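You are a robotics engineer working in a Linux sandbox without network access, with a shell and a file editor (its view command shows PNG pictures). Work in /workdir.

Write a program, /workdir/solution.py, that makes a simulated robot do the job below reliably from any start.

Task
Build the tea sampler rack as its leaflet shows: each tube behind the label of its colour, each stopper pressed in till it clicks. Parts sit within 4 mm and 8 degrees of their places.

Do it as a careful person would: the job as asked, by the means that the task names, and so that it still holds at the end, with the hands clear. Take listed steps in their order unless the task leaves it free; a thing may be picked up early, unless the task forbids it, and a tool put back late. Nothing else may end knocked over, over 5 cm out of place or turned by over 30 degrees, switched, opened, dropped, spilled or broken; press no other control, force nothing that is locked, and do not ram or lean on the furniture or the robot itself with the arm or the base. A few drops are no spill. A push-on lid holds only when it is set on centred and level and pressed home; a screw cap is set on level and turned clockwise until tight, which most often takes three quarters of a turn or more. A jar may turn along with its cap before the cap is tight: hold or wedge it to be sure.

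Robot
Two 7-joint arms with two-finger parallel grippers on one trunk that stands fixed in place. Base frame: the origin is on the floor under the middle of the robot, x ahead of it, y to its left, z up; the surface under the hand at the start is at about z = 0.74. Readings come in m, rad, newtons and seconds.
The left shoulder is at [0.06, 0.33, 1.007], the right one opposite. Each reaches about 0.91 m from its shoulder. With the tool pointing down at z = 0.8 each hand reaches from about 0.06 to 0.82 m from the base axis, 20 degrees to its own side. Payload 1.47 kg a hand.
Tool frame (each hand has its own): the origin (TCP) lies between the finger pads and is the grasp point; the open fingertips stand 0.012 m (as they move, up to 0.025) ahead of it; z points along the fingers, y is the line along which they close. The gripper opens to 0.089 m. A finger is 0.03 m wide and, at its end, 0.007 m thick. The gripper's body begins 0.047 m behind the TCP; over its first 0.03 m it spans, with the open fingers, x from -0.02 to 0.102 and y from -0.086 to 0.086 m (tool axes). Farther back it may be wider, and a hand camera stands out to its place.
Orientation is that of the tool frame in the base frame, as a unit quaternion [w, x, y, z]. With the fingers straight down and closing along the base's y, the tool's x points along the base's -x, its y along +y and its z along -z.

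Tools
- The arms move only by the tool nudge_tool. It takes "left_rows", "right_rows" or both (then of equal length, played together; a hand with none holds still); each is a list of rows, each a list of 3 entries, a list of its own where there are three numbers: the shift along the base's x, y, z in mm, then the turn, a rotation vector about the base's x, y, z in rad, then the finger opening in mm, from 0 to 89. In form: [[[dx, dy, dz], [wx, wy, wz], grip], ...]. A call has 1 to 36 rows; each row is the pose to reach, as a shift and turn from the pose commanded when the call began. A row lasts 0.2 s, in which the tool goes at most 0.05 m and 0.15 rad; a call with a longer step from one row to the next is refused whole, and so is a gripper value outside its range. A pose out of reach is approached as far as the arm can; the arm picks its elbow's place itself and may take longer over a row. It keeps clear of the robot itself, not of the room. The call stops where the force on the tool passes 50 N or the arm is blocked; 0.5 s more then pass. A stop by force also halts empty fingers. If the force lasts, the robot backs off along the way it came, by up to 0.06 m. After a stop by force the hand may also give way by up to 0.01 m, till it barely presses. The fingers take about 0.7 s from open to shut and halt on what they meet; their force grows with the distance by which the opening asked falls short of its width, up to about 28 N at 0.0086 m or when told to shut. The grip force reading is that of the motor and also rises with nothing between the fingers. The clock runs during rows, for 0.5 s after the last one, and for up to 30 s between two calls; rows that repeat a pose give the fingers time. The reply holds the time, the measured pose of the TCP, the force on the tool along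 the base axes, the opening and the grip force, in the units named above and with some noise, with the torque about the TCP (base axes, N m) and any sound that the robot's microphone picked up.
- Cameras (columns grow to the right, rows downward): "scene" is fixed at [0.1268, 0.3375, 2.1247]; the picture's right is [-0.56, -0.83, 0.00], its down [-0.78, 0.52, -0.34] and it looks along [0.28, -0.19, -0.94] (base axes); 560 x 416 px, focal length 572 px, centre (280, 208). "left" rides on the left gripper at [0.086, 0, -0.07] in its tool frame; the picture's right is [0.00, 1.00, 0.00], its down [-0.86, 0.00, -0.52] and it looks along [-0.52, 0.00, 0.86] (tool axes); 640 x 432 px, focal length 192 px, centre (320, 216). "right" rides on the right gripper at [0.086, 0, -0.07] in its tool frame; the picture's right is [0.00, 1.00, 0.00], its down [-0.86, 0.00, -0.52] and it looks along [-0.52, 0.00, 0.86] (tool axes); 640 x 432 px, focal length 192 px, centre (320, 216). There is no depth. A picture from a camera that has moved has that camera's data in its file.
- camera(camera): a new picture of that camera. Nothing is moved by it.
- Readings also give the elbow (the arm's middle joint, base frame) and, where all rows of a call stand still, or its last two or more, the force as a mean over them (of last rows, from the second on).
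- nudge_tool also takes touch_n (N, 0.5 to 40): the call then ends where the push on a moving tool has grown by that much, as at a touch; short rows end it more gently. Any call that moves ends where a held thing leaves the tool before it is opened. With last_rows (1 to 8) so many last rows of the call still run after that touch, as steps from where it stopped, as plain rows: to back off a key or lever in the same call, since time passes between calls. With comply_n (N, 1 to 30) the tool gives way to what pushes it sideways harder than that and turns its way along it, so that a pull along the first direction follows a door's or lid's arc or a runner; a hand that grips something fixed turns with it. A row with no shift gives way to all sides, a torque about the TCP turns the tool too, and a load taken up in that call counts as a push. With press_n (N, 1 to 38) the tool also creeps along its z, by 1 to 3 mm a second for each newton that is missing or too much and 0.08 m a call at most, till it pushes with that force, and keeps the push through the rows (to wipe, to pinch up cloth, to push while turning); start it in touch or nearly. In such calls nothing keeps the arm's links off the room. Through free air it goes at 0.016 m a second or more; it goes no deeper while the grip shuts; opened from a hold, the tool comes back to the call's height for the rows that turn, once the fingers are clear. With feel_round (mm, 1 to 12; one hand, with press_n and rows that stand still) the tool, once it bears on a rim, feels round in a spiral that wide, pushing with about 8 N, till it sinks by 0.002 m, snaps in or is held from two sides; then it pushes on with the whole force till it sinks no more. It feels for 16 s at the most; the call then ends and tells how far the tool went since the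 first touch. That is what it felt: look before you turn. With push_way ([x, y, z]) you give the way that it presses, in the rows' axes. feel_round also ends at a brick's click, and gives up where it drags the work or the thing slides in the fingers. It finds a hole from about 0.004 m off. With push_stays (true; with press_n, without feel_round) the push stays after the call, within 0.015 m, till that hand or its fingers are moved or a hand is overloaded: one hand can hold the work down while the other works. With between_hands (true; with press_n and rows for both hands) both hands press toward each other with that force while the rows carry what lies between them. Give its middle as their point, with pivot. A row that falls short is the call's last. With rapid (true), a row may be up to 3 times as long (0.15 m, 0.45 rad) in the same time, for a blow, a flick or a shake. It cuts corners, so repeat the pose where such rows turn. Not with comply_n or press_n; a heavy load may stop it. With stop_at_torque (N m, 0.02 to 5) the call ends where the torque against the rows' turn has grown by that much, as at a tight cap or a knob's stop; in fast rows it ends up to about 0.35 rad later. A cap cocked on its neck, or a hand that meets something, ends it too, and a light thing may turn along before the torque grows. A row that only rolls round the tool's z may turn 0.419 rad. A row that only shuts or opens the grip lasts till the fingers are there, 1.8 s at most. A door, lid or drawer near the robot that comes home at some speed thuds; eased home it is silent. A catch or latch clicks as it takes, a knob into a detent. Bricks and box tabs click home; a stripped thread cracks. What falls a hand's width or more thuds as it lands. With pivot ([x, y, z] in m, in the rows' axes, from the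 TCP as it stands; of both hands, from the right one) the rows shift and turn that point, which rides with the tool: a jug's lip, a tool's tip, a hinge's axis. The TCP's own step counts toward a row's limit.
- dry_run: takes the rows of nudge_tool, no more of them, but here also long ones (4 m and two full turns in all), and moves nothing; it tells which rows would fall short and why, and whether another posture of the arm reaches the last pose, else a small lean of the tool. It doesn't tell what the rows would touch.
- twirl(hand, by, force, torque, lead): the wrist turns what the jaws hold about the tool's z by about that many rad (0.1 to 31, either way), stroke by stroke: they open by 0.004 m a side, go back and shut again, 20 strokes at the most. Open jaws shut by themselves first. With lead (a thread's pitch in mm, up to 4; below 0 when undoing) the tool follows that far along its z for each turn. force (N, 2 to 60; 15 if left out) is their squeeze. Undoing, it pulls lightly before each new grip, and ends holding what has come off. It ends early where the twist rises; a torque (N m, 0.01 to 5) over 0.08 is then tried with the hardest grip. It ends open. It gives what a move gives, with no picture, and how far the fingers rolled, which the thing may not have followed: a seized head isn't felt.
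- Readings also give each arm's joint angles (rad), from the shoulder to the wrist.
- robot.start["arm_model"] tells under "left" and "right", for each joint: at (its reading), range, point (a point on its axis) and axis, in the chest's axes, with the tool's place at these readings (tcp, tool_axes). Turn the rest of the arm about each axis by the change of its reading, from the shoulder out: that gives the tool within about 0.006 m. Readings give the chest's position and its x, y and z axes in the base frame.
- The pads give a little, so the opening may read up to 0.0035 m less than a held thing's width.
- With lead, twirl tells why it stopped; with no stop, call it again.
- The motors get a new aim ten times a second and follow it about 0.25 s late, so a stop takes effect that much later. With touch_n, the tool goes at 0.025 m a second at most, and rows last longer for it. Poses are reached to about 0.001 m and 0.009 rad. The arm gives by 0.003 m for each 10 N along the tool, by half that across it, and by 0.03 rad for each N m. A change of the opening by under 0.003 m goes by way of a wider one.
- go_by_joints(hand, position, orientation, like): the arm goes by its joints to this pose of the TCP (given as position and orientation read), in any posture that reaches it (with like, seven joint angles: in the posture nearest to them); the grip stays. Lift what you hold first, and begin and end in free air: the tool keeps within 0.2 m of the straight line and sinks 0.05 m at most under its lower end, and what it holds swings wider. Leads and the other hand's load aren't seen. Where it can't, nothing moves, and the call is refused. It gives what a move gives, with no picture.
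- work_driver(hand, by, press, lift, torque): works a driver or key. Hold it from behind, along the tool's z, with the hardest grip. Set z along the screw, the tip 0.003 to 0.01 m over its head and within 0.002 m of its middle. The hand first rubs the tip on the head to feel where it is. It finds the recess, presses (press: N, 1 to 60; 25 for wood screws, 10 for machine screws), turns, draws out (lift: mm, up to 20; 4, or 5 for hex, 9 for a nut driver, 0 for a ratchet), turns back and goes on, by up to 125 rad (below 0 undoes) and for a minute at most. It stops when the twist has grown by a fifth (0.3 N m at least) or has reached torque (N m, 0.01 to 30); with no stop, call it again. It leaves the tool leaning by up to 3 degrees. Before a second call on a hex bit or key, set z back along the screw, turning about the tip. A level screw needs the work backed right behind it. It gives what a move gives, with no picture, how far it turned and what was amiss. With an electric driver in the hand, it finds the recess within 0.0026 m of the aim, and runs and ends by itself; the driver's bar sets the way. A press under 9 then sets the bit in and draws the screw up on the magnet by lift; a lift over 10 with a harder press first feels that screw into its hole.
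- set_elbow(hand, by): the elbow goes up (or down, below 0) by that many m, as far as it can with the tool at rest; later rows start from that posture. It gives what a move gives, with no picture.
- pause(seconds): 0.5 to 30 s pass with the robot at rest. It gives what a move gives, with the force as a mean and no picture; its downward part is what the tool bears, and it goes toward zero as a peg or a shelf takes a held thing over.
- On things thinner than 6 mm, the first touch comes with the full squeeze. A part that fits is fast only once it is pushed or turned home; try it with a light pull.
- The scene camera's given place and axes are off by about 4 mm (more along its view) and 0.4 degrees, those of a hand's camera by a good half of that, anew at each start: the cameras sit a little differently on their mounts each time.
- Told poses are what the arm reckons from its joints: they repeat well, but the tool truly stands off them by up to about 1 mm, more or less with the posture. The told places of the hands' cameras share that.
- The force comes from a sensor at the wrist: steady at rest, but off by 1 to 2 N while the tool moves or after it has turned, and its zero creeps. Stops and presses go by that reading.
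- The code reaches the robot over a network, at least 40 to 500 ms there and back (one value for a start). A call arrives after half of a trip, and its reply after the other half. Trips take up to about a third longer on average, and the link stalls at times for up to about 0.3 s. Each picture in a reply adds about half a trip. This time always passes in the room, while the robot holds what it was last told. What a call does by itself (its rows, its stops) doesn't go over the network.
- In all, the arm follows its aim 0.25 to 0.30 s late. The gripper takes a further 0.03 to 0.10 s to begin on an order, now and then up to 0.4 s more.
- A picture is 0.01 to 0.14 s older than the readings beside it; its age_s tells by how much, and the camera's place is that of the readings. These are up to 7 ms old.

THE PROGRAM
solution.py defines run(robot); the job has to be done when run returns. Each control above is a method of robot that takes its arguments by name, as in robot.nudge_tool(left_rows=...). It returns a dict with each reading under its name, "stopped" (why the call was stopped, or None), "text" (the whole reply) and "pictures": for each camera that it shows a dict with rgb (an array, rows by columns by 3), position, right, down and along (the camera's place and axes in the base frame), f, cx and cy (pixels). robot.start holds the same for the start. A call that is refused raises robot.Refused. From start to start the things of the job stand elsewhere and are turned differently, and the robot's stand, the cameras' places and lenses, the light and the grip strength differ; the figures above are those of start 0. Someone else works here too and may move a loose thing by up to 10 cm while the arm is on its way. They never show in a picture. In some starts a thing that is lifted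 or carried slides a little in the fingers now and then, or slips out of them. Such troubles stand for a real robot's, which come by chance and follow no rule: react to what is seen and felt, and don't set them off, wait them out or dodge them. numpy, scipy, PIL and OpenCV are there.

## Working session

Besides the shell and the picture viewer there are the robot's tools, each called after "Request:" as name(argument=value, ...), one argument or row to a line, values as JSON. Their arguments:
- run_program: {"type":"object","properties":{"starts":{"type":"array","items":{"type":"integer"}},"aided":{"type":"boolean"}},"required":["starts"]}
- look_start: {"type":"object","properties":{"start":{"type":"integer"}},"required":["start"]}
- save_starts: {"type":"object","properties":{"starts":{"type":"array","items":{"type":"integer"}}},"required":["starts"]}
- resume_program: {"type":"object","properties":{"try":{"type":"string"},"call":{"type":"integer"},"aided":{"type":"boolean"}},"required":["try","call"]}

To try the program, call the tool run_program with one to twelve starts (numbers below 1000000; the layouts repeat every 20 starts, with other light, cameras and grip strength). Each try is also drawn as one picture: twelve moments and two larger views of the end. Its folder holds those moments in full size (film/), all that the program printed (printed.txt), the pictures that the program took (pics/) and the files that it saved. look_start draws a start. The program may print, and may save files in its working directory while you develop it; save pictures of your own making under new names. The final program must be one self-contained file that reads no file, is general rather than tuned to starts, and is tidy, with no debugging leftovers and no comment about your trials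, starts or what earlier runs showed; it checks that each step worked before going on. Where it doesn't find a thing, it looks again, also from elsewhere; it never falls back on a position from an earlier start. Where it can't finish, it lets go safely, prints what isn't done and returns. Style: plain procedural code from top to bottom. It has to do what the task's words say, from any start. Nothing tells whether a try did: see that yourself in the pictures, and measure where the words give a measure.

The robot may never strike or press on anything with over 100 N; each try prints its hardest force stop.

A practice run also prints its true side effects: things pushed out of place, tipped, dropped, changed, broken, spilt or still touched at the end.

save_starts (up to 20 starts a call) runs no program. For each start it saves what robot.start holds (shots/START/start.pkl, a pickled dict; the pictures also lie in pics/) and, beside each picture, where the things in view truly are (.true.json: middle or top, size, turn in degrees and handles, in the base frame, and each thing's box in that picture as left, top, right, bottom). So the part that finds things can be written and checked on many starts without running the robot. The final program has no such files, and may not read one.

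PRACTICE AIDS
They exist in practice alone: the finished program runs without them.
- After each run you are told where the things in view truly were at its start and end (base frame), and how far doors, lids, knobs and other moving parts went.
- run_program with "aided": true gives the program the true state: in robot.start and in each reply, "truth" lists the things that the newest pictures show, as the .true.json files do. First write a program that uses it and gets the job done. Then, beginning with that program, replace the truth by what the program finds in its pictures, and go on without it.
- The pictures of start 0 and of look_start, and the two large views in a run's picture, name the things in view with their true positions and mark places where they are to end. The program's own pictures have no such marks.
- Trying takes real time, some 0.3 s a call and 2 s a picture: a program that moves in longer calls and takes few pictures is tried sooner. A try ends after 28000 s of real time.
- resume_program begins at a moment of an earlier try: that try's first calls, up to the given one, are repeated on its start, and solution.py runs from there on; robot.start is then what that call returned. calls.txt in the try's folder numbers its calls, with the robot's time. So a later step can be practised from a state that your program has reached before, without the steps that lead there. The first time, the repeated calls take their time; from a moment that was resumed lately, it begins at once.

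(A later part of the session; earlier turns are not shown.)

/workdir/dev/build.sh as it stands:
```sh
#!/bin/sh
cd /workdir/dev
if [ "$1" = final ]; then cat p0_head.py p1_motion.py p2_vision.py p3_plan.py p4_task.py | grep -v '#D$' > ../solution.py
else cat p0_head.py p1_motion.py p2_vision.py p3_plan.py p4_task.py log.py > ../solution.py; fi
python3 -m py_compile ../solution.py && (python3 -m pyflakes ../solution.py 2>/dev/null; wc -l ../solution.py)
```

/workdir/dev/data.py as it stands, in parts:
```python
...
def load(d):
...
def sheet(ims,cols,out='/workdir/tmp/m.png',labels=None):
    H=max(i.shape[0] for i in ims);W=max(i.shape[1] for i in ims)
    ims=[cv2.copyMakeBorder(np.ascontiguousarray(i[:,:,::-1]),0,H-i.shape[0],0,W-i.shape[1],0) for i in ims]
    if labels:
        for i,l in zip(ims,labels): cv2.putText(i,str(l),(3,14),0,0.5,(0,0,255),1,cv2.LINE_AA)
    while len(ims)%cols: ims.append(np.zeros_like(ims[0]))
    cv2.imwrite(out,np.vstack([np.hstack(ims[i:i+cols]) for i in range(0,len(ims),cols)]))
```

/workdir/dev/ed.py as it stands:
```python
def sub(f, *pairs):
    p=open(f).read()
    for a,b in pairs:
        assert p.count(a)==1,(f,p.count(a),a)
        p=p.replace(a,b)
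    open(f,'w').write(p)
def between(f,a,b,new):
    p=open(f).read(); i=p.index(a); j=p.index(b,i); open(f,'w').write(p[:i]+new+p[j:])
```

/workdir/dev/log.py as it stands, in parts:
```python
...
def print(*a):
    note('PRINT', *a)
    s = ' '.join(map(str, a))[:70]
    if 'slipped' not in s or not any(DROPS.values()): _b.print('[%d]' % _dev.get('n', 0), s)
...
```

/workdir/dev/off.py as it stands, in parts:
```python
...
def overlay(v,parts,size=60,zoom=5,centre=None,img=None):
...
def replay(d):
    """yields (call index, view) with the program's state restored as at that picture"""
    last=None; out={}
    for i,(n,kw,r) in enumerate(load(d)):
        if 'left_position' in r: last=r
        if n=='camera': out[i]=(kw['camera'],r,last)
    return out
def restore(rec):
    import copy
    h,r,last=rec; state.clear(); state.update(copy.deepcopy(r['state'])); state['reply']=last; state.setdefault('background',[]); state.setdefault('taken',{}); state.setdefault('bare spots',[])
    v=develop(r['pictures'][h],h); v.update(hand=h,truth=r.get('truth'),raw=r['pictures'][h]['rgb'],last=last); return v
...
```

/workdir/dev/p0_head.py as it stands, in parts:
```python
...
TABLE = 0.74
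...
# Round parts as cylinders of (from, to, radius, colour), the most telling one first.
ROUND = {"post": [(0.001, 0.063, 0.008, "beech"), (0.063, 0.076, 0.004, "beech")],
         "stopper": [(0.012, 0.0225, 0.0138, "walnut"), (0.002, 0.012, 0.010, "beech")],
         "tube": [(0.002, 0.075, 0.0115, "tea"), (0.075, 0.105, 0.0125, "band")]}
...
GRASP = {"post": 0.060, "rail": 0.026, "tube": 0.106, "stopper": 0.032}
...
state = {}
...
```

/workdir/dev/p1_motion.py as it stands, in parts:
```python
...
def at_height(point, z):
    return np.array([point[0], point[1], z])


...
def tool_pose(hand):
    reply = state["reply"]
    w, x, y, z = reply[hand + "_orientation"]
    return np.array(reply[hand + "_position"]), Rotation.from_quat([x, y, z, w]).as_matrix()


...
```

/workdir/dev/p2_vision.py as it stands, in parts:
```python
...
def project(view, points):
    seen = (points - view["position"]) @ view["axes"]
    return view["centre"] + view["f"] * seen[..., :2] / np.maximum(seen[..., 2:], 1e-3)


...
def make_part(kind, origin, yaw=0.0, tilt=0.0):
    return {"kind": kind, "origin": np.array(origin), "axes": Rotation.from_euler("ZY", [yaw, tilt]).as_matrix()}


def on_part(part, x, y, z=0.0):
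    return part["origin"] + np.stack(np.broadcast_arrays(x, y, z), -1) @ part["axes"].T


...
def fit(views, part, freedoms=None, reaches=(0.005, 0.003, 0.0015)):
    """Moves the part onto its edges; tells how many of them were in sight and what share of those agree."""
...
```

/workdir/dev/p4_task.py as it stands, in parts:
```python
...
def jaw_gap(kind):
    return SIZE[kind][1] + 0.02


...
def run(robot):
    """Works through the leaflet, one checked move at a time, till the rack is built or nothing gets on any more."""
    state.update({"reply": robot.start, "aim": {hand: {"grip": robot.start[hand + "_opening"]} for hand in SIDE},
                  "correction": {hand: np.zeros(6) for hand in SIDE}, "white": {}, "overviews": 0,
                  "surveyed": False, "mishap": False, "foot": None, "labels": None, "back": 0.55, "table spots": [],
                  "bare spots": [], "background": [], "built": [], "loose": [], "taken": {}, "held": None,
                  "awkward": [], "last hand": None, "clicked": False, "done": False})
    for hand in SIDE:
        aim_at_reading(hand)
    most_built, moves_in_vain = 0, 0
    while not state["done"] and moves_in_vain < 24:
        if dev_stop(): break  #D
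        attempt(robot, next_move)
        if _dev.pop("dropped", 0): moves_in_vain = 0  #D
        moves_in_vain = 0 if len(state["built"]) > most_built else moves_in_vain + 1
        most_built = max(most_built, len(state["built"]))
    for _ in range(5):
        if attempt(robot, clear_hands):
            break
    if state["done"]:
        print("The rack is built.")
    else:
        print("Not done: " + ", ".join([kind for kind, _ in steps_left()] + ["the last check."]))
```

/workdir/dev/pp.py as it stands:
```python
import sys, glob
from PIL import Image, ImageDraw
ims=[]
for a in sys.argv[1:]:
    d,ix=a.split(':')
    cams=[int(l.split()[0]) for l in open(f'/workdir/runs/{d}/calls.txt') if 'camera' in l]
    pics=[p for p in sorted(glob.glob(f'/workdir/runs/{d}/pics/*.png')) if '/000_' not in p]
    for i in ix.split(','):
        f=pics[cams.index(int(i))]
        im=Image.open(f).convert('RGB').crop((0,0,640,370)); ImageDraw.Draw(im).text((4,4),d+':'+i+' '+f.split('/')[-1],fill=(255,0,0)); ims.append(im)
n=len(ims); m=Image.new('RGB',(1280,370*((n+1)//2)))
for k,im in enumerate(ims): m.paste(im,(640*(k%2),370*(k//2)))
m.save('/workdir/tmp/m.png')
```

View /workdir/tmp/m.png

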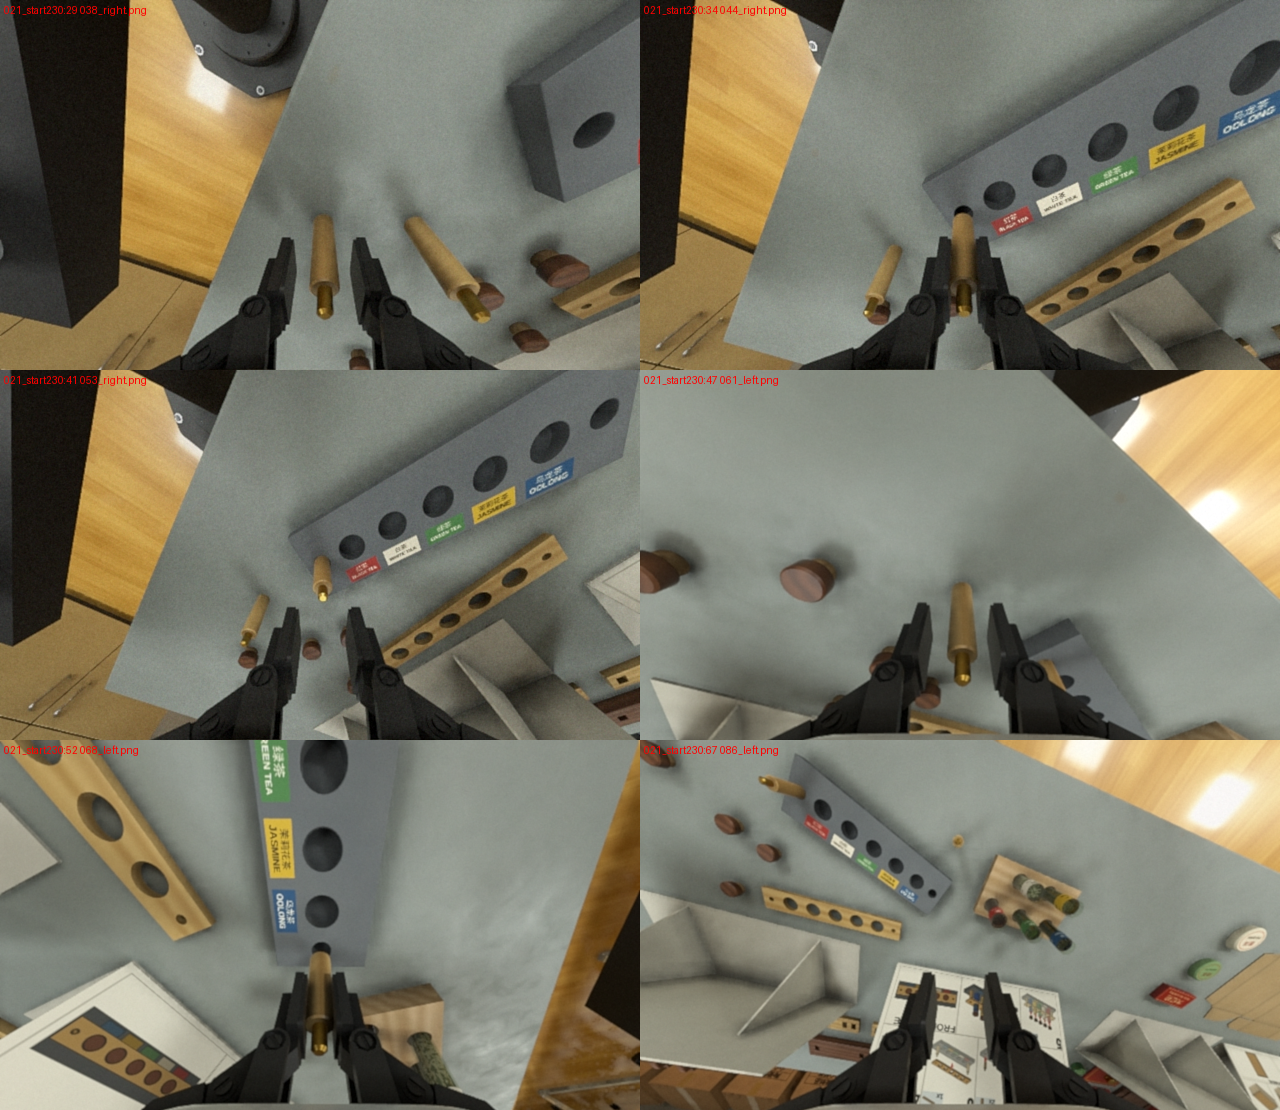

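```bash
cd /workdir; for d in runs/018_* runs/022_*; do echo "== $d"; awk '/== post/{p=1} /== rail/{p=0} p' $d/notes.txt | grep -E 'TRUTH|lower|feel|place|PRINT' | cut -c1-110 | sed -e 's/\[[-0-9., ]*\]$//' ; done 2>/dev/null | head -170
```

```text
== runs/018_start120
[34] TRUTH held post [ 1.5 -0.2  0.1] tilt 0 thought 0
[34] place post right turn 1.62 cost 0.06 
[35] lower [-0.2 -0.1  0.4] sag [0.1 0.3] [-0.1, 0.1, -0.2] False None
[36] lower [ 0.5 -0.2 14.8] sag [0.2 0.2] [0.2, -0.1, -0.1] True None
[37] lower [-0.  -0.1  1.8] sag [-0.4  0.3] [1.4, -1.3, 4.8] False None
[40] TRUTH seat post [-0.4  0.8  0. ] tilt 0 thought 0
[50] TRUTH held post [ 0.7  0.1 -0.2] tilt 0 thought 0
[50] place post right turn 1.02 cost 0.51 
[51] lower [-0.2  0.5  0.1] sag [1.1 0.1] [0.0, -0.1, -0.1] False None
[52] lower [ 0.8 -0.2  1.8] sag [ 0.7 -0.4] [2.3, 0.2, 3.0] False None
[55] TRUTH seat post [-0.1  0.2  0. ] tilt 0 thought 0
== runs/018_start121
[34] TRUTH held post [ 2.  -0.3 -0.3] tilt 0 thought 0
[34] place post right turn 1.61 cost 0.03 
[35] lower [-0.1  0.   0.1] sag [0.1 0.1] [0.0, -0.1, 0.0] False None
[36] lower [ 0.2  0.3 15.5] sag [0.1 0. ] [0.1, -0.3, 0.6] True None
[37] lower [ 0.3  0.2 15.4] sag [-0.2 -0.3] [-0.1, -0.3, 0.7] True None
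[38] feel  it sank and bears again, or is held from two side None [[0.0011, -0.001, -0.0133]]
[41] TRUTH seat post [-1.  -0.1  0. ] tilt 0 thought 0
[51] TRUTH held post [ 0.5  0.3 -0.1] tilt 0 thought 0
[51] place post right turn 0.85 cost 0.49 
[52] lower [ 0.5  0.6 -0.2] sag [ 0.5 -0.7] [0.0, 0.1, -0.1] False None
[53] lower [ 0.1  0.  15.5] sag [-0.3 -0.9] [-0.2, -0.4, 0.3] True None
[54] lower [-0.1  0.  15.3] sag [ 0.  -0.4] [-0.3, -0.8, 0.3] True None
[55] feel  it sank and bears again, or is held from two side None [[-0.0005, -0.0008, -0.013]]
[58] TRUTH seat post [-0.7 -1.4  0. ] tilt 0 thought 0
== runs/018_start122
[35] TRUTH held post [1.3 0.  0.3] tilt 0 thought 0
[35] place post right turn 1.43 cost 0.14 
[36] lower [-0.3  0.2 -0.4] sag [ 0.2 -0. ] [0.0, 0.0, -0.1] False None
[37] lower [ 0.   0.5 16. ] sag [ 0.4 -0.2] [0.1, 0.1, 0.1] True None
[38] lower [ 0.2  0.5 15.9] sag [ 0.1 -0.6] [0.1, 0.1, 0.5] True None
[39] feel  it sank and bears again, or is held from two side None [[-0.0003, -0.0012, -0.0139]]
[42] TRUTH seat post [-0.4  0.1  0. ] tilt 0 thought 0
[52] TRUTH held post [ 1.6  0.6 -0. ] tilt 0 thought 0
[52] place post right turn 3.81 cost 0.42 
[53] lower [-0.4 -0.5 -0.1] sag [-0.4  0. ] [0.0, 0.0, 0.0] False None
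[54] lower [ 0.3  0.2 14.9] sag [0.2 0.5] [0.0, -0.3, 0.0] True None
[55] lower [ 0.2  0.3 14.7] sag [-0.4 -0.2] [-0.3, -0.4, 0.0] True None
[56] feel  it sank and bears again, or is held from two side None [[0.0003, -0.0014, -0.0131]]
[59] TRUTH seat post [ 0.7 -0.9  0. ] tilt 0 thought 0
== runs/018_start123
[35] TRUTH held post [ 0.9  0.7 -0.1] tilt 0 thought 0
[35] place post right turn 0.94 cost 0.47 
[36] lower [ 0.2 -0.3 -0.9] sag [-0.2  0.9] [0.0, -0.2, -0.1] False None
[37] lower [-0.2 -0.  15.2] sag [-0.3  0.8] [0.0, -0.5, 0.0] True None
[38] lower [ 0.2  0.1 15. ] sag [0.1 0.5] [0.2, -0.3, 0.3] True None
[39] feel  it sank and bears again, or is held from two side None [[-0.0005, -0.001, -0.013]]
[42] TRUTH seat post [-1.4 -0.7  0. ] tilt 0 thought 0
[52] TRUTH held post [ 0.8 -0.6 -0.3] tilt 0 thought 0
[52] place post right turn 1.49 cost 0.03 
[53] lower [0.4 0.6 0.7] sag [-1.1 -0.6] [-0.1, -0.2, 0.1] False None
[54] lower [ 0.3  0.7 15.9] sag [-1.  -0.9] [0.3, 0.0, 0.1] True None
[55] lower [ 0.4  0.7 15.9] sag [-0.9 -1. ] [0.1, 0.0, 0.2] True None
[56] feel  it sank and bears again, or is held from two side None [[-0.0028, -0.0019, -0.014]]
[59] TRUTH seat post [-2.2 -0.3  0. ] tilt 0 thought 0
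== runs/018_start125
[34] TRUTH held post [ 1.1 -0.2 -0.3] tilt 0 thought 0
[34] place post right turn 1.53 cost 0.23 
[35] lower [-0.2  0.5  0.3] sag [0.4 0.1] [0.1, 0.2, 0.0] False None
[36] lower [ 0.1  0.4 14.5] sag [ 0.4 -0.5] [-0.3, -0.2, -0.2] True None
[37] lower [0.1 0.4 1.8] sag [ 0.1 -0.4] [0.6, 0.1, 2.3] False None
[40] TRUTH seat post [-0.2  0.9  0. ] tilt 0 thought 0
[50] TRUTH held post [ 1.1 -0.4  0.8] tilt 0 thought 0
[50] place post right turn 3.84 cost 0.55 
[51] lower [-0.7 -0.3  0.7] sag [-0.   0.6] [-0.1, 0.0, -0.1] False None
[52] lower [-0.4 -0.  15.8] sag [0.6 0.6] [-0.1, -0.1, 0.4] True None
[53] lower [-0.4  0.1 15.3] sag [0.4 0.3] [-0.4, -0.6, -0.2] True None
[54] feel  it sank and bears again, or is held from two side None [[-0.0002, -0.0019, -0.0129]]
[57] TRUTH seat post [-0.7 -0.3  0. ] tilt 0 thought 0
== runs/018_start126
[35] TRUTH held post [ 1.5 -1.  -0. ] tilt 0 thought 0
[35] place post right turn 0.85 cost 0.43 
[36] lower [-0.2  0.3 -0.7] sag [0.  0.2] [0.1, -0.1, 0.0] False None
[37] lower [-0.1 -0.2 15.3] sag [ 0.2 -0.2] [-0.1, -0.3, 0.3] True None
[38] lower [ 0.  -0.3  2.3] sag [0.1 0.2] [-1.2, -1.7, 4.3] False None
[41] TRUTH seat post [-1.6 -1.   0. ] tilt 0 thought 0
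[51] TRUTH held post [-0.1 -1.3  0. ] tilt 1 thought 0
[51] place post right turn 1.58 cost 0.03 
[52] lower [ 0.  -0.3  0.2] sag [0.6 0.4] [-0.1, -0.2, 0.2] False None
[53] lower [ 0.1 -0.2 15.7] sag [0.3 0.5] [-0.6, 0.1, 0.1] True None
[54] lower [ 0.3 -0.1 15.9] sag [0.2 0.4] [-0.4, -0.5, 1.5] True None
[55] feel  it sank and bears again, or is held from two side None [[-0.0009, -0.001, -0.0137]]
[58] TRUTH seat post [-2.  -1.8  0. ] tilt 0 thought 0
== runs/018_start127
[35] TRUTH held post [ 0.3 -0.5 -0.1] tilt 0 thought 0
[35] place post right turn 4.24 cost 0.50 
[36] lower [-0.1 -0.2  0.2] sag [0.2 0.7] [0.0, 0.2, -0.1] False None
[37] lower [ 0.2  0.2 15.8] sag [0.2 0.6] [-0.5, -0.4, 0.5] True None
[38] lower [ 0.   0.4 15.7] sag [-0.1  0.2] [-0.2, -0.2, 0.2] True None
[39] feel  it sank and bears again, or is held from two side None [[-0.0005, -0.0005, -0.0134]]
[42] TRUTH seat post [0.1 0.1 0. ] tilt 0 thought 0
[52] TRUTH held post [-0.1 -0.2 -0.5] tilt 0 thought 0
[52] place post right turn 1.63 cost 0.07 
[53] lower [-0.3 -0.6  0. ] sag [-0.3  0.4] [-0.1, 0.2, 0.0] False None
[54] lower [-0.2  0.1  2. ] sag [0.1 0.7] [0.4, 0.0, -0.3] True None
[57] TRUTH seat post [ 0.5 -0.4  0. ] tilt 0 thought 0
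== runs/018_start128
[35] TRUTH held post [ 0.2  0.2 -0.5] tilt 0 thought 0
[35] place post right turn 0.66 cost 0.66 
[36] lower [-0.3  0.2 -0.4] sag [0.5 0.5] [0.2, -0.2, -0.3] False None
[37] lower [ 0.1 -0.   1.9] sag [0.6 0.1] [0.3, 0.2, 0.6] True None
[40] TRUTH seat post [ 0.1 -0.6  0. ] tilt 0 thought 0
[50] TRUTH held post [-0.1 -0.8 -0.1] tilt 0 thought 0
[50] place post right turn 1.59 cost 0.07 
[51] lower [ 0.1 -0.6  0.1] sag [ 0.7 -0.1] [0.4, 0.0, -0.2] False None
[52] lower [ 0.2 -0.3  2. ] sag [0.3 0.6] [-0.3, -0.1, 0.1] True None
[55] TRUTH seat post [ 0.1 -0.3  0. ] tilt 0 thought 0
== runs/018_start129
[35] TRUTH held post [ 2.1  0.3 -0.2] tilt 0 thought 0
[35] place post right turn 1.50 cost 0.23 
[36] lower [ 0.3  0.3 -0.2] sag [0.1 0.1] [0.0, -0.2, -0.7] False None
[37] lower [ 0.4  0.1 14.9] sag [-0.2 -0.2] [-0.3, -0.5, -0.1] True None
[38] lower [ 0.4  0.1 14.9] sag [-0.4 -0. ] [-0.5, -0.4, 0.5] True None
[39] feel  it sank and bears again, or is held from two side None [[-0.0012, -0.0002, -0.0128]]
[42] TRUTH seat post [-1.4  0.5  0. ] tilt 0 thought 0
[52] TRUTH held post [ 3.2 -0.   0.1] tilt 0 thought 0
[52] place post right turn 1.09 cost 1.06 
[53] lower [ 0.5 -0.2 -0.3] sag [-0.2 -0.3] [-0.3, -0.1, -0.4] False None
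[54] lower [ 1.  -0.6  1.9] sag [-0.6  0.1] [2.7, -0.5, 2.8] False None
[57] TRUTH seat post [-1.8  0.4  0. ] tilt 0 thought 0
== runs/018_start130
[35] TRUTH held post [ 1.9  0.3 -0.2] tilt 0 thought 0
[35] place post right turn 1.52 cost 0.24 
[36] lower [-0.3  0.5 -0.1] sag [0.3 0.5] [0.0, -0.2, -0.3] False None
[37] lower [ 0.4 -0.2  2. ] sag [ 0.5 -0.2] [0.1, -0.3, 0.3] True None
[40] TRUTH seat post [-0.5  0.8  0. ] tilt 0 thought 0
[51] TRUTH held post [0.6 0.4 0. ] tilt 0 thought 0
[51] place post left turn 1.54 cost 0.27 
[52] lower [ 0.2 -0.4 -0. ] sag [0.  0.1] [0.2, -0.1, 0.0] False None
[53] lower [ 0.5  0.3 14.9] sag [-0.2  0.4] [-0.1, 0.3, 0.1] True None
[54] lower [0.5 0.1 2. ] sag [-0.5 -0.2] [-1.6, 0.5, 4.1] False None
[57] TRUTH seat post [-0.2 -0.8  0. ] tilt 0 thought 0
== runs/022_start211
[37] TRUTH held post [0.6 0.3 0. ] tilt 0 thought 0
[37] place post left turn 3.84 
[38] lower [0.7 0.1 0.5] sag [-0.2  0.4] [0.2, 0.0, -0.5] False None
[39] lower [-0.1 -0.4 15.2] sag [-0.8  0.1] [-0.4, -0.1, 0.6] True None
[40] lower [ 0.  -0.6 14.9] sag [-0.1  0.6] [-0.4, 0.0, -0.4] True None
[41] feel it sank and bears again, or is held from two sides None [[0.0001, 0.0005, -0.0128]]
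[44] TRUTH seat post [ 0.5 -0.5  0. ] tilt 0 thought 0
[55] TRUTH held post [ 2.3 -0.2  0.3] tilt 0 thought 0
[55] place post left turn 1.57 
[56] lower [0.3 0.1 0.2] sag [0.5 0.4] [-0.1, -0.5, 0.1] False None
[57] lower [ 0.3  0.1 16.1] sag [-0.   0.1] [-0.4, 0.3, 0.1] True None
[58] lower [ 0.7  0.3 16. ] sag [-0.1  0.1] [-0.4, 0.1, 0.8] True None
[59] feel it sank and bears again, or is held from two sides None [[-0.0012, 0.0008, -0.0136]]
[62] TRUTH seat post [-0.8 -0.8  0. ] tilt 0 thought 0
== runs/022_start220
[35] TRUTH held post [ 1.7 -0.1  0.3] tilt 0 thought 0
[35] place post right turn 1.61 
[36] lower [-0.2 -0.2  0.1] sag [ 0.2 -0. ] [-0.4, 0.0, -0.3] False None
[37] lower [0.4 0.  2.1] sag [0.3 0.2] [0.5, 0.0, 0.8] True None
[40] TRUTH seat post [-0.9  1.8  0. ] tilt 0 thought 0
[50] TRUTH held post [ 1.7 -0.1 -0.3] tilt 0 thought 0
[50] place post right turn 1.01 
[51] lower [-0.3 -0.1 -0.3] sag [-0.6  0.2] [0.0, -0.2, 0.1] False None
[52] lower [0.7 0.1 1.6] sag [-0.   0.2] [-0.2, -0.4, 2.6] False None
[55] TRUTH seat post [-0.7  0.7  0. ] tilt 0 thought 0
== runs/022_start230
[34] TRUTH held post [ 1.8 -0.  -0.3] tilt 0 thought 0
[34] place post right turn 1.52 
[35] lower [-0.4 -0.2 -0.6] sag [-0.2  0.3] [0.0, -0.4, 0.0] False None
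[36] lower [ 0.5 -0.   1.8] sag [0.4 0.3] [1.0, -0.1, 0.4] True None
[39] TRUTH seat post [-0.7  1.6  0. ] tilt 0 thought 0
[50] TRUTH held post [ 0.6 -0.7 -0. ] tilt 0 thought 0
[50] place post left turn 1.54 
[51] lower [-0.2  0.2 -0.4] sag [ 0.4 -0.1] [-0.3, 0.1, -0.1] False None
[52] lower [ 0.4  0.4 15.3] sag [ 0.4 -0.2] [0.0, 0.5, -0.2] True None
```

```bash
cd /workdir/dev; cat off.py data.py; for k in post rail tube stopper; do grep -h "TRUTH held $k" ../runs/018_*/notes.txt ../runs/022_*/notes.txt | sed -e 's/.*\[\(.*\)\] tilt.*/\1/' | python3 -c "
import sys,numpy as np
a=np.array([[float(x) for x in l.split()] for l in sys.stdin]); a=a[np.linalg.norm(a,axis=1)<6]; print('$k',len(a),a.mean(0).round(2),a.std(0).round(2))"; done
```

```text
import sys, numpy as np, cv2, pickle
from data import *
src=''.join(open('/workdir/dev/'+f).read() for f in ('p0_head.py','p1_motion.py','p2_vision.py','p3_plan.py','p4_task.py'))
exec(compile(src,'sol','exec'),globals())
RUNS=['005_start%d'%i for i in (7,11,18,5,19,8)]
def reset():
    state.clear(); state.update(correction={h:np.zeros(6) for h in SIDE},white={})
def views(d):
    reset(); out=[]
    for i,h,pic,last,truth in shots(d):
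        state['reply']=last
        v=develop(pic,h); v['hand']=h; v['truth']=truth; v['raw']=pic['rgb']; v['last']=last; out.append(v)
    return out
def u8(m,s=255): 
    m=np.clip(np.nan_to_num(m,nan=0.25*255/s)*s,0,255).astype(np.uint8)
    return m if m.ndim==3 else np.dstack([m]*3)
def overlay(v,parts,size=60,zoom=5,centre=None,img=None):
    c=project(v,on_part(parts[0],0,0,SIZE[parts[0]['kind']][2]/2)) if centre is None else np.array(centre)
    M=np.array([[zoom,0,zoom*(size/2-c[0])],[0,zoom,zoom*(size/2-c[1])]],float)
    im=cv2.warpAffine(np.clip(v['raw']*1.4,0,255).astype(np.uint8) if img is None else img,M,(size*zoom,size*zoom),flags=cv2.INTER_CUBIC)
    for p in parts:
        P,N=outline(v,p)
        for q in project(v,P[~np.isnan(N[:,0])]): cv2.circle(im,tuple(np.round(M@[*q,1]).astype(int)),1,(0,255,0),-1)
        if 1:
            for q in find_edges(v,p,0.0015)[1]: cv2.circle(im,tuple(np.round(M@[*q,1]).astype(int)),1,(0,0,255),-1)
    return im
def tp(t,kind):
    c=np.array(t['centre']); return make_part(kind,[c[0],c[1],t['foot_top_z'][0]],np.radians(t['yaw']))
def calibrated(d):
    vs=views(d); foot=fit(vs[:2],scan_for_slab(vs[:2],'foot')[0])
    for h,ix in (('left',[0,2,3,4]),('right',[1,10,11,12])):
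        calibrate(h,[vs[i] for i in ix],foot)
    for v in vs: place_camera(v,state['correction'][v['hand']])
    return vs
def replay(d):
    """yields (call index, view) with the program's state restored as at that picture"""
    last=None; out={}
    for i,(n,kw,r) in enumerate(load(d)):
        if 'left_position' in r: last=r
        if n=='camera': out[i]=(kw['camera'],r,last)
    return out
def restore(rec):
    import copy
    h,r,last=rec; state.clear(); state.update(copy.deepcopy(r['state'])); state['reply']=last; state.setdefault('background',[]); state.setdefault('taken',{}); state.setdefault('bare spots',[])
    v=develop(r['pictures'][h],h); v.update(hand=h,truth=r.get('truth'),raw=r['pictures'][h]['rgb'],last=last); return v
def note(*a): print(*a)
_dev={}
import pickle, cv2, numpy as np, glob
def load(d):
    out=[]
    with open(f'/workdir/runs/{d}/log.pkl','rb') as f:
        while True:
            try: n,kw,r=pickle.load(f)
            except Exception: break
            for c,p in r['pictures'].items(): p['rgb']=cv2.imdecode(p['rgb'],cv2.IMREAD_UNCHANGED)
            out.append((n,kw,r))
    return out
def shots(d):
    """(index, hand, picture, last move reply, truth)"""
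    res=[];last=None
    for i,(n,kw,r) in enumerate(load(d)):
        if 'left_position' in r: last=r
        if n=='camera': res.append((i,kw['camera'],r['pictures'][kw['camera']],last,r.get('truth')))
    return res
def sheet(ims,cols,out='/workdir/tmp/m.png',labels=None):
    H=max(i.shape[0] for i in ims);W=max(i.shape[1] for i in ims)
    ims=[cv2.copyMakeBorder(np.ascontiguousarray(i[:,:,::-1]),0,H-i.shape[0],0,W-i.shape[1],0) for i in ims]
    if labels:
        for i,l in zip(ims,labels): cv2.putText(i,str(l),(3,14),0,0.5,(0,0,255),1,cv2.LINE_AA)
    while len(ims)%cols: ims.append(np.zeros_like(ims[0]))
    cv2.imwrite(out,np.vstack([np.hstack(ims[i:i+cols]) for i in range(0,len(ims),cols)]))
post 26 [ 1.14 -0.13 -0.06] [0.81 0.47 0.27]
rail 15 [ 0.19 -0.25 -0.14] [1.1  0.38 0.32]
tube 65 [-0.08 -0.12  0.09] [0.54 0.4  0.65]
stopper 71 [ 0.39 -0.06  0.24] [0.88 0.36 0.51]
```

```bash
cd /workdir/dev; cat > t41.py <<'E'
from off import *
import glob,os
note=lambda *a:None
recs=[]
for d in sorted(glob.glob('/workdir/runs/018_*')+glob.glob('/workdir/runs/022_*')+glob.glob('/workdir/runs/017_*')):
    d=os.path.basename(d)
    if not os.path.exists(f'/workdir/runs/{d}/log.pkl'): continue
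    R=replay(d)
    for i,rec in R.items():
        h,r,last=rec
        if r['state'].get('held') or not r.get('truth'): continue
        P=np.array(last[h+'_position'])
        for kind in ('post','stopper'):
            if abs(P[2]-TABLE-GRASP[kind])<0.003 and abs(last[h+'_opening']-jaw_gap(kind))<0.003:
                ts=[t for t in r['truth'] if t['name'].endswith(kind) and np.hypot(*(np.array(t['centre'])-P)[:2])<0.005 and not t['tilt']]
                if ts: recs.append((d,i,kind,rec,ts[0]))
pickle.dump(recs,open('/workdir/tmp/t41.pkl','wb'))
print(len(recs))
ims=[]
for d,i,kind,rec,t in [r for r in recs if r[2]=='post'][:20:2]:
    v=restore(rec); p=make_part(kind,at_height(t['centre'],TABLE))
    f=fit([v],p)
    c=project(v,on_part(p,0,0,0.05))
    ims.append(overlay(v,[f],size=130,zoom=6,centre=c)[:,270:510])
sheet(ims,5)
E
python3 t41.py
```

```text
142
```

View /workdir/tmp/m.png

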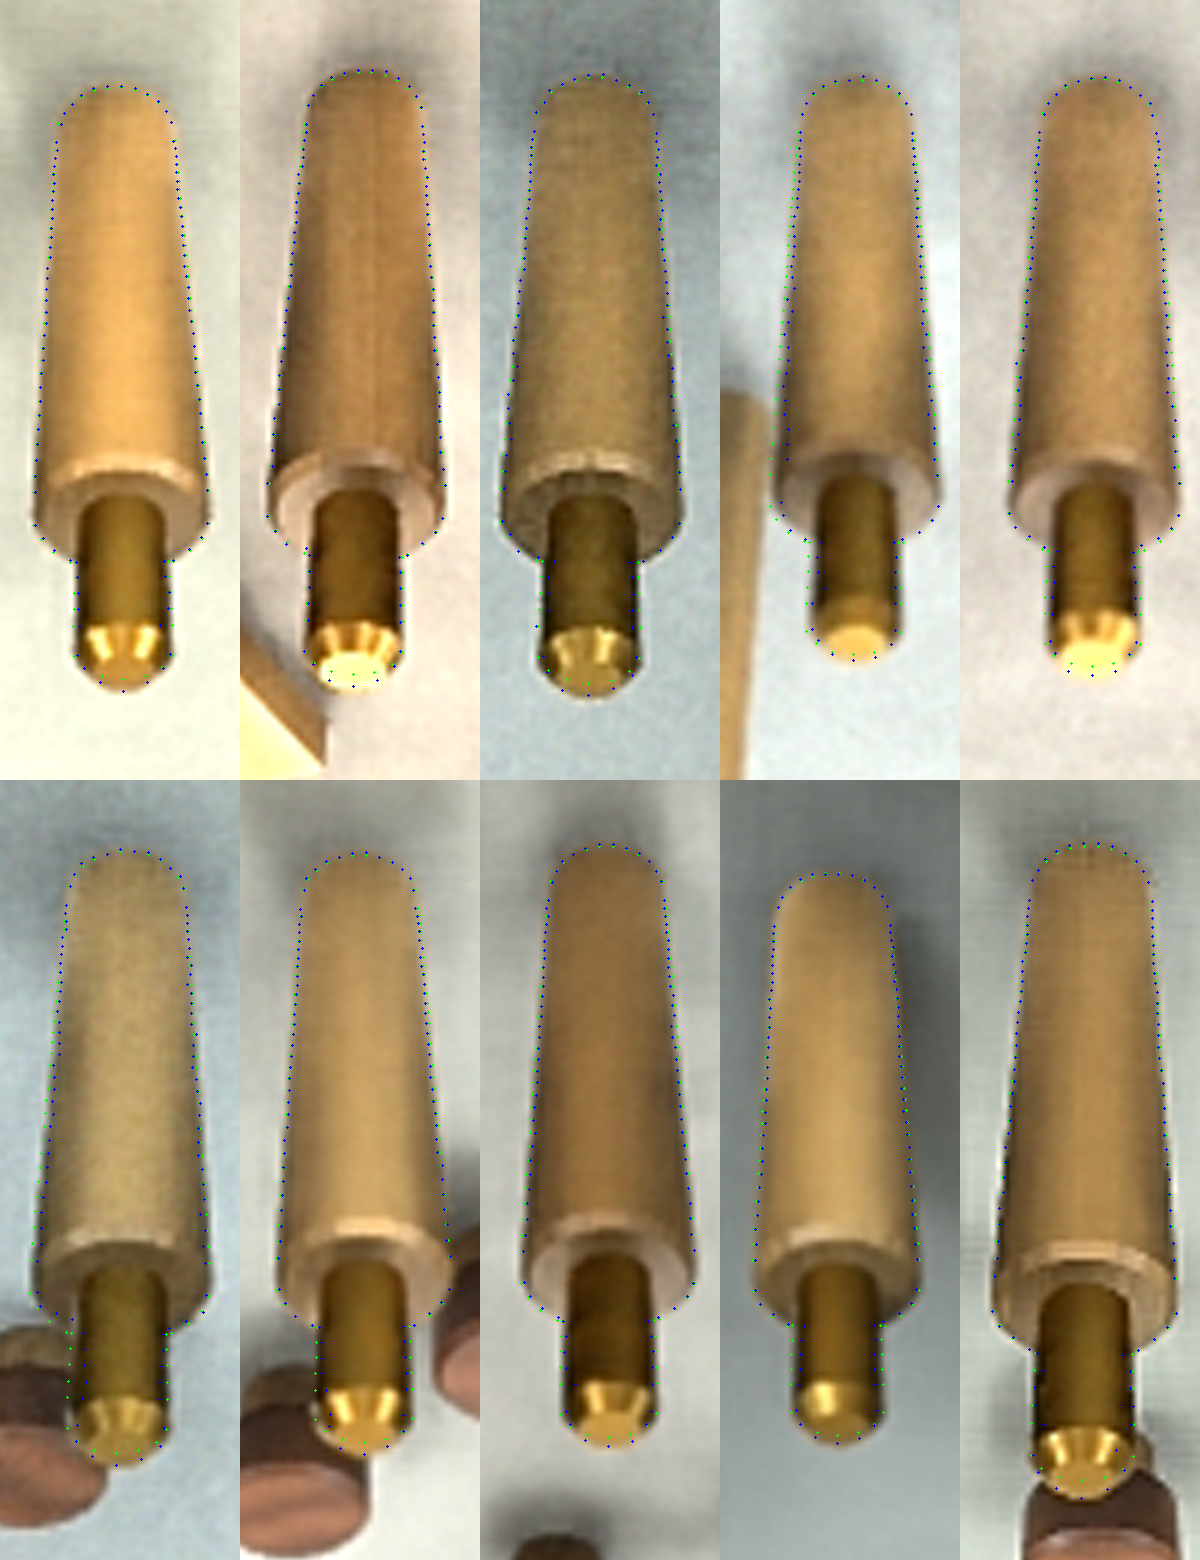

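```bash
cd /workdir/dev; cat > t42.py <<'E'
from off import *
import off
note=lambda *a:None
recs=pickle.load(open('/workdir/tmp/t41.pkl','rb'))
V={'post':[],'stopper':[]}
for d,i,kind,rec,t in recs:
    v=restore(rec); part=min([p for p in state['loose'] if p['kind']==kind],key=lambda p:np.linalg.norm(p['origin'][:2]-t['centre'][:2]))
    V[kind].append((v,make_part(kind,at_height(t['centre'],TABLE)),tool_pose(v['hand'])[1],part))
def ev(kind):
    E=[];A=[]
    for v,p,ax,part in V[kind]:
        f=fit([v],part); E.append(1000*(p['origin']-f['origin'])@ax); A.append(f['agree'])
    E=np.array(E); return E[:,:2].mean(0).round(2),E[:,:2].std(0).round(2),round(np.mean(A),3),len(E)
for low,sh,top in [(0.001,0.063,0.076),(0.002,0.063,0.076),(0.001,0.0635,0.077),(0.002,0.0635,0.077),(0.002,0.064,0.077),(0.0025,0.0635,0.077),(0.002,0.0635,0.0775),(0.003,0.064,0.0775),(0.0015,0.0635,0.077)]:
    ROUND['post']=[(low,sh,0.008,'beech'),(sh,top,0.004,'beech')]
    print(low,sh,top,*ev('post'))
for a,b,c in [(0.002,0.012,0.0225),(0.002,0.012,0.023),(0.002,0.0125,0.023)]:
    ROUND['stopper']=[(b,c,0.0138,'walnut'),(a,b,0.010,'beech')]
    print(a,b,c,*ev('stopper'))
E
python3 t42.py
```

```text
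0.001 0.063 0.076 [ 1.15 -0.22] [0.84 0.68] 0.895 47
0.002 0.063 0.076 [ 0.84 -0.22] [0.88 0.69] 0.882 47
0.001 0.0635 0.077 [ 0.91 -0.22] [0.78 0.68] 0.888 47
0.002 0.0635 0.077 [ 0.48 -0.21] [0.81 0.69] 0.891 47
0.002 0.064 0.077 [ 0.47 -0.22] [0.8  0.68] 0.87 47
0.0025 0.0635 0.077 [ 0.31 -0.21] [0.83 0.69] 0.887 47
0.002 0.0635 0.0775 [ 0.34 -0.22] [0.8  0.68] 0.876 47
0.003 0.064 0.0775 [-0.13 -0.21] [0.82 0.69] 0.865 47
0.0015 0.0635 0.077 [ 0.69 -0.21] [0.79 0.68] 0.892 47
0.002 0.012 0.0225 [ 0.37 -0.3 ] [0.89 0.71] 0.895 95
0.002 0.012 0.023 [ 0.19 -0.29] [0.88 0.72] 0.864 95
0.002 0.0125 0.023 [ 0.14 -0.28] [0.9  0.72] 0.876 95
```

```bash
cd /workdir/dev; python3 - <<'E'
from ed import *
sub('p0_head.py','"post": [(0.001, 0.063, 0.008, "beech"), (0.063, 0.076, 0.004, "beech")]','"post": [(0.0025, 0.0635, 0.008, "beech"), (0.0635, 0.077, 0.004, "beech")]')
E
grep -n '"post": \[(' p0_head.py; cd ..; python3 dev/pp.py 021_start220:58,77,84 021_start211:65,86,94
```

```text
27:ROUND = {"post": [(0.001, 0.063, 0.008, "beech"), (0.063, 0.076, 0.004, "beech")],Traceback (most recent call last):
  File "<stdin>", line 2, in <module>
  File "/workdir/dev/ed.py", line 3, in sub
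    for a,b in pairs:
        ^^^
ValueError: too many values to unpack (expected 2)
```

View /workdir/tmp/m.png

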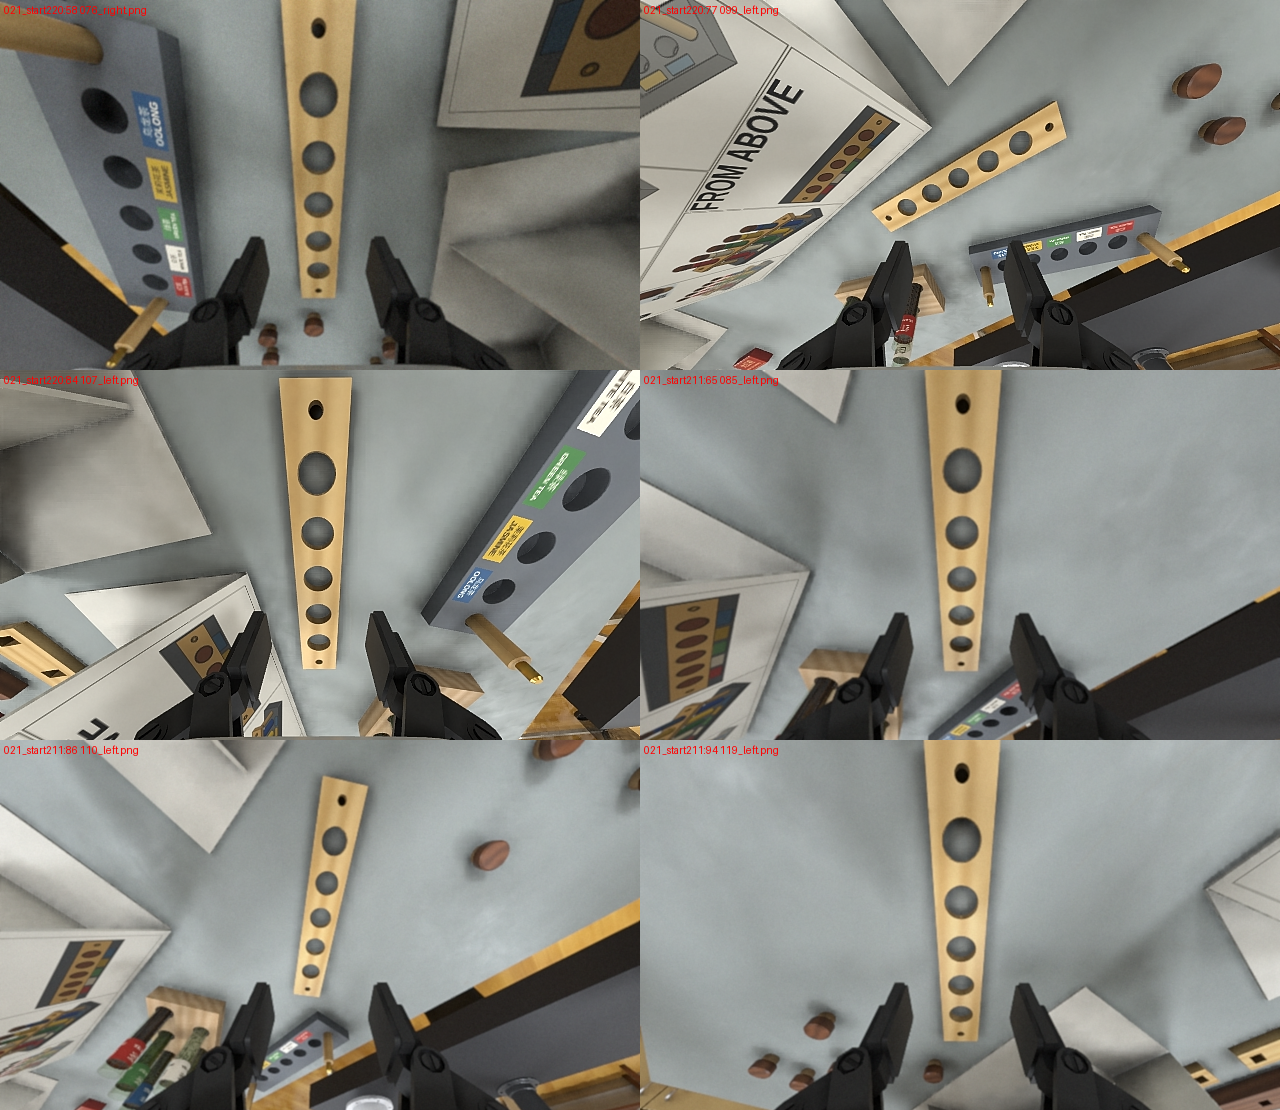

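```bash
cd /workdir; cat dev/ed.py; python3 - <<'E'
import json,numpy as np
for f in ['021_start220/pics/076_right','021_start220/pics/107_left','021_start211/pics/085_left','021_start211/pics/119_left']:
    j=json.load(open('runs/'+f+'.json')); a=np.array(j['along']); h=a[:2]/np.linalg.norm(a[:2])
    print(f,(np.array(j['position'][:2])+0.086*h).round(3),round(np.degrees(np.arctan2(h[1],h[0]))%180))
E
cd dev; python3 - <<'E'
from ed import *
sub('p0_head.py',('"post": [(0.001, 0.063, 0.008, "beech"), (0.063, 0.076, 0.004, "beech")]','"post": [(0.0025, 0.0635, 0.008, "beech"), (0.0635, 0.077, 0.004, "beech")]'))
E
grep -n '"post": \[(' p0_head.py
```

```text
def sub(f, *pairs):
    p=open(f).read()
    for a,b in pairs:
        assert p.count(a)==1,(f,p.count(a),a)
        p=p.replace(a,b)
    open(f,'w').write(p)
def between(f,a,b,new):
    p=open(f).read(); i=p.index(a); j=p.index(b,i); open(f,'w').write(p[:i]+new+p[j:])
021_start220/pics/076_right [ 0.567 -0.017] 78
021_start220/pics/107_left [0.603 0.048] 79
021_start211/pics/085_left [0.556 0.135] 125
021_start211/pics/119_left [0.55  0.052] 126
27:ROUND = {"post": [(0.0025, 0.0635, 0.008, "beech"), (0.0635, 0.077, 0.004, "beech")],
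```

```bash
cd /workdir/dev && mkdir -p bak6 && cp p*.py log.py bak6/ && ./build.sh
```

```text
1715 ../solution.py
```

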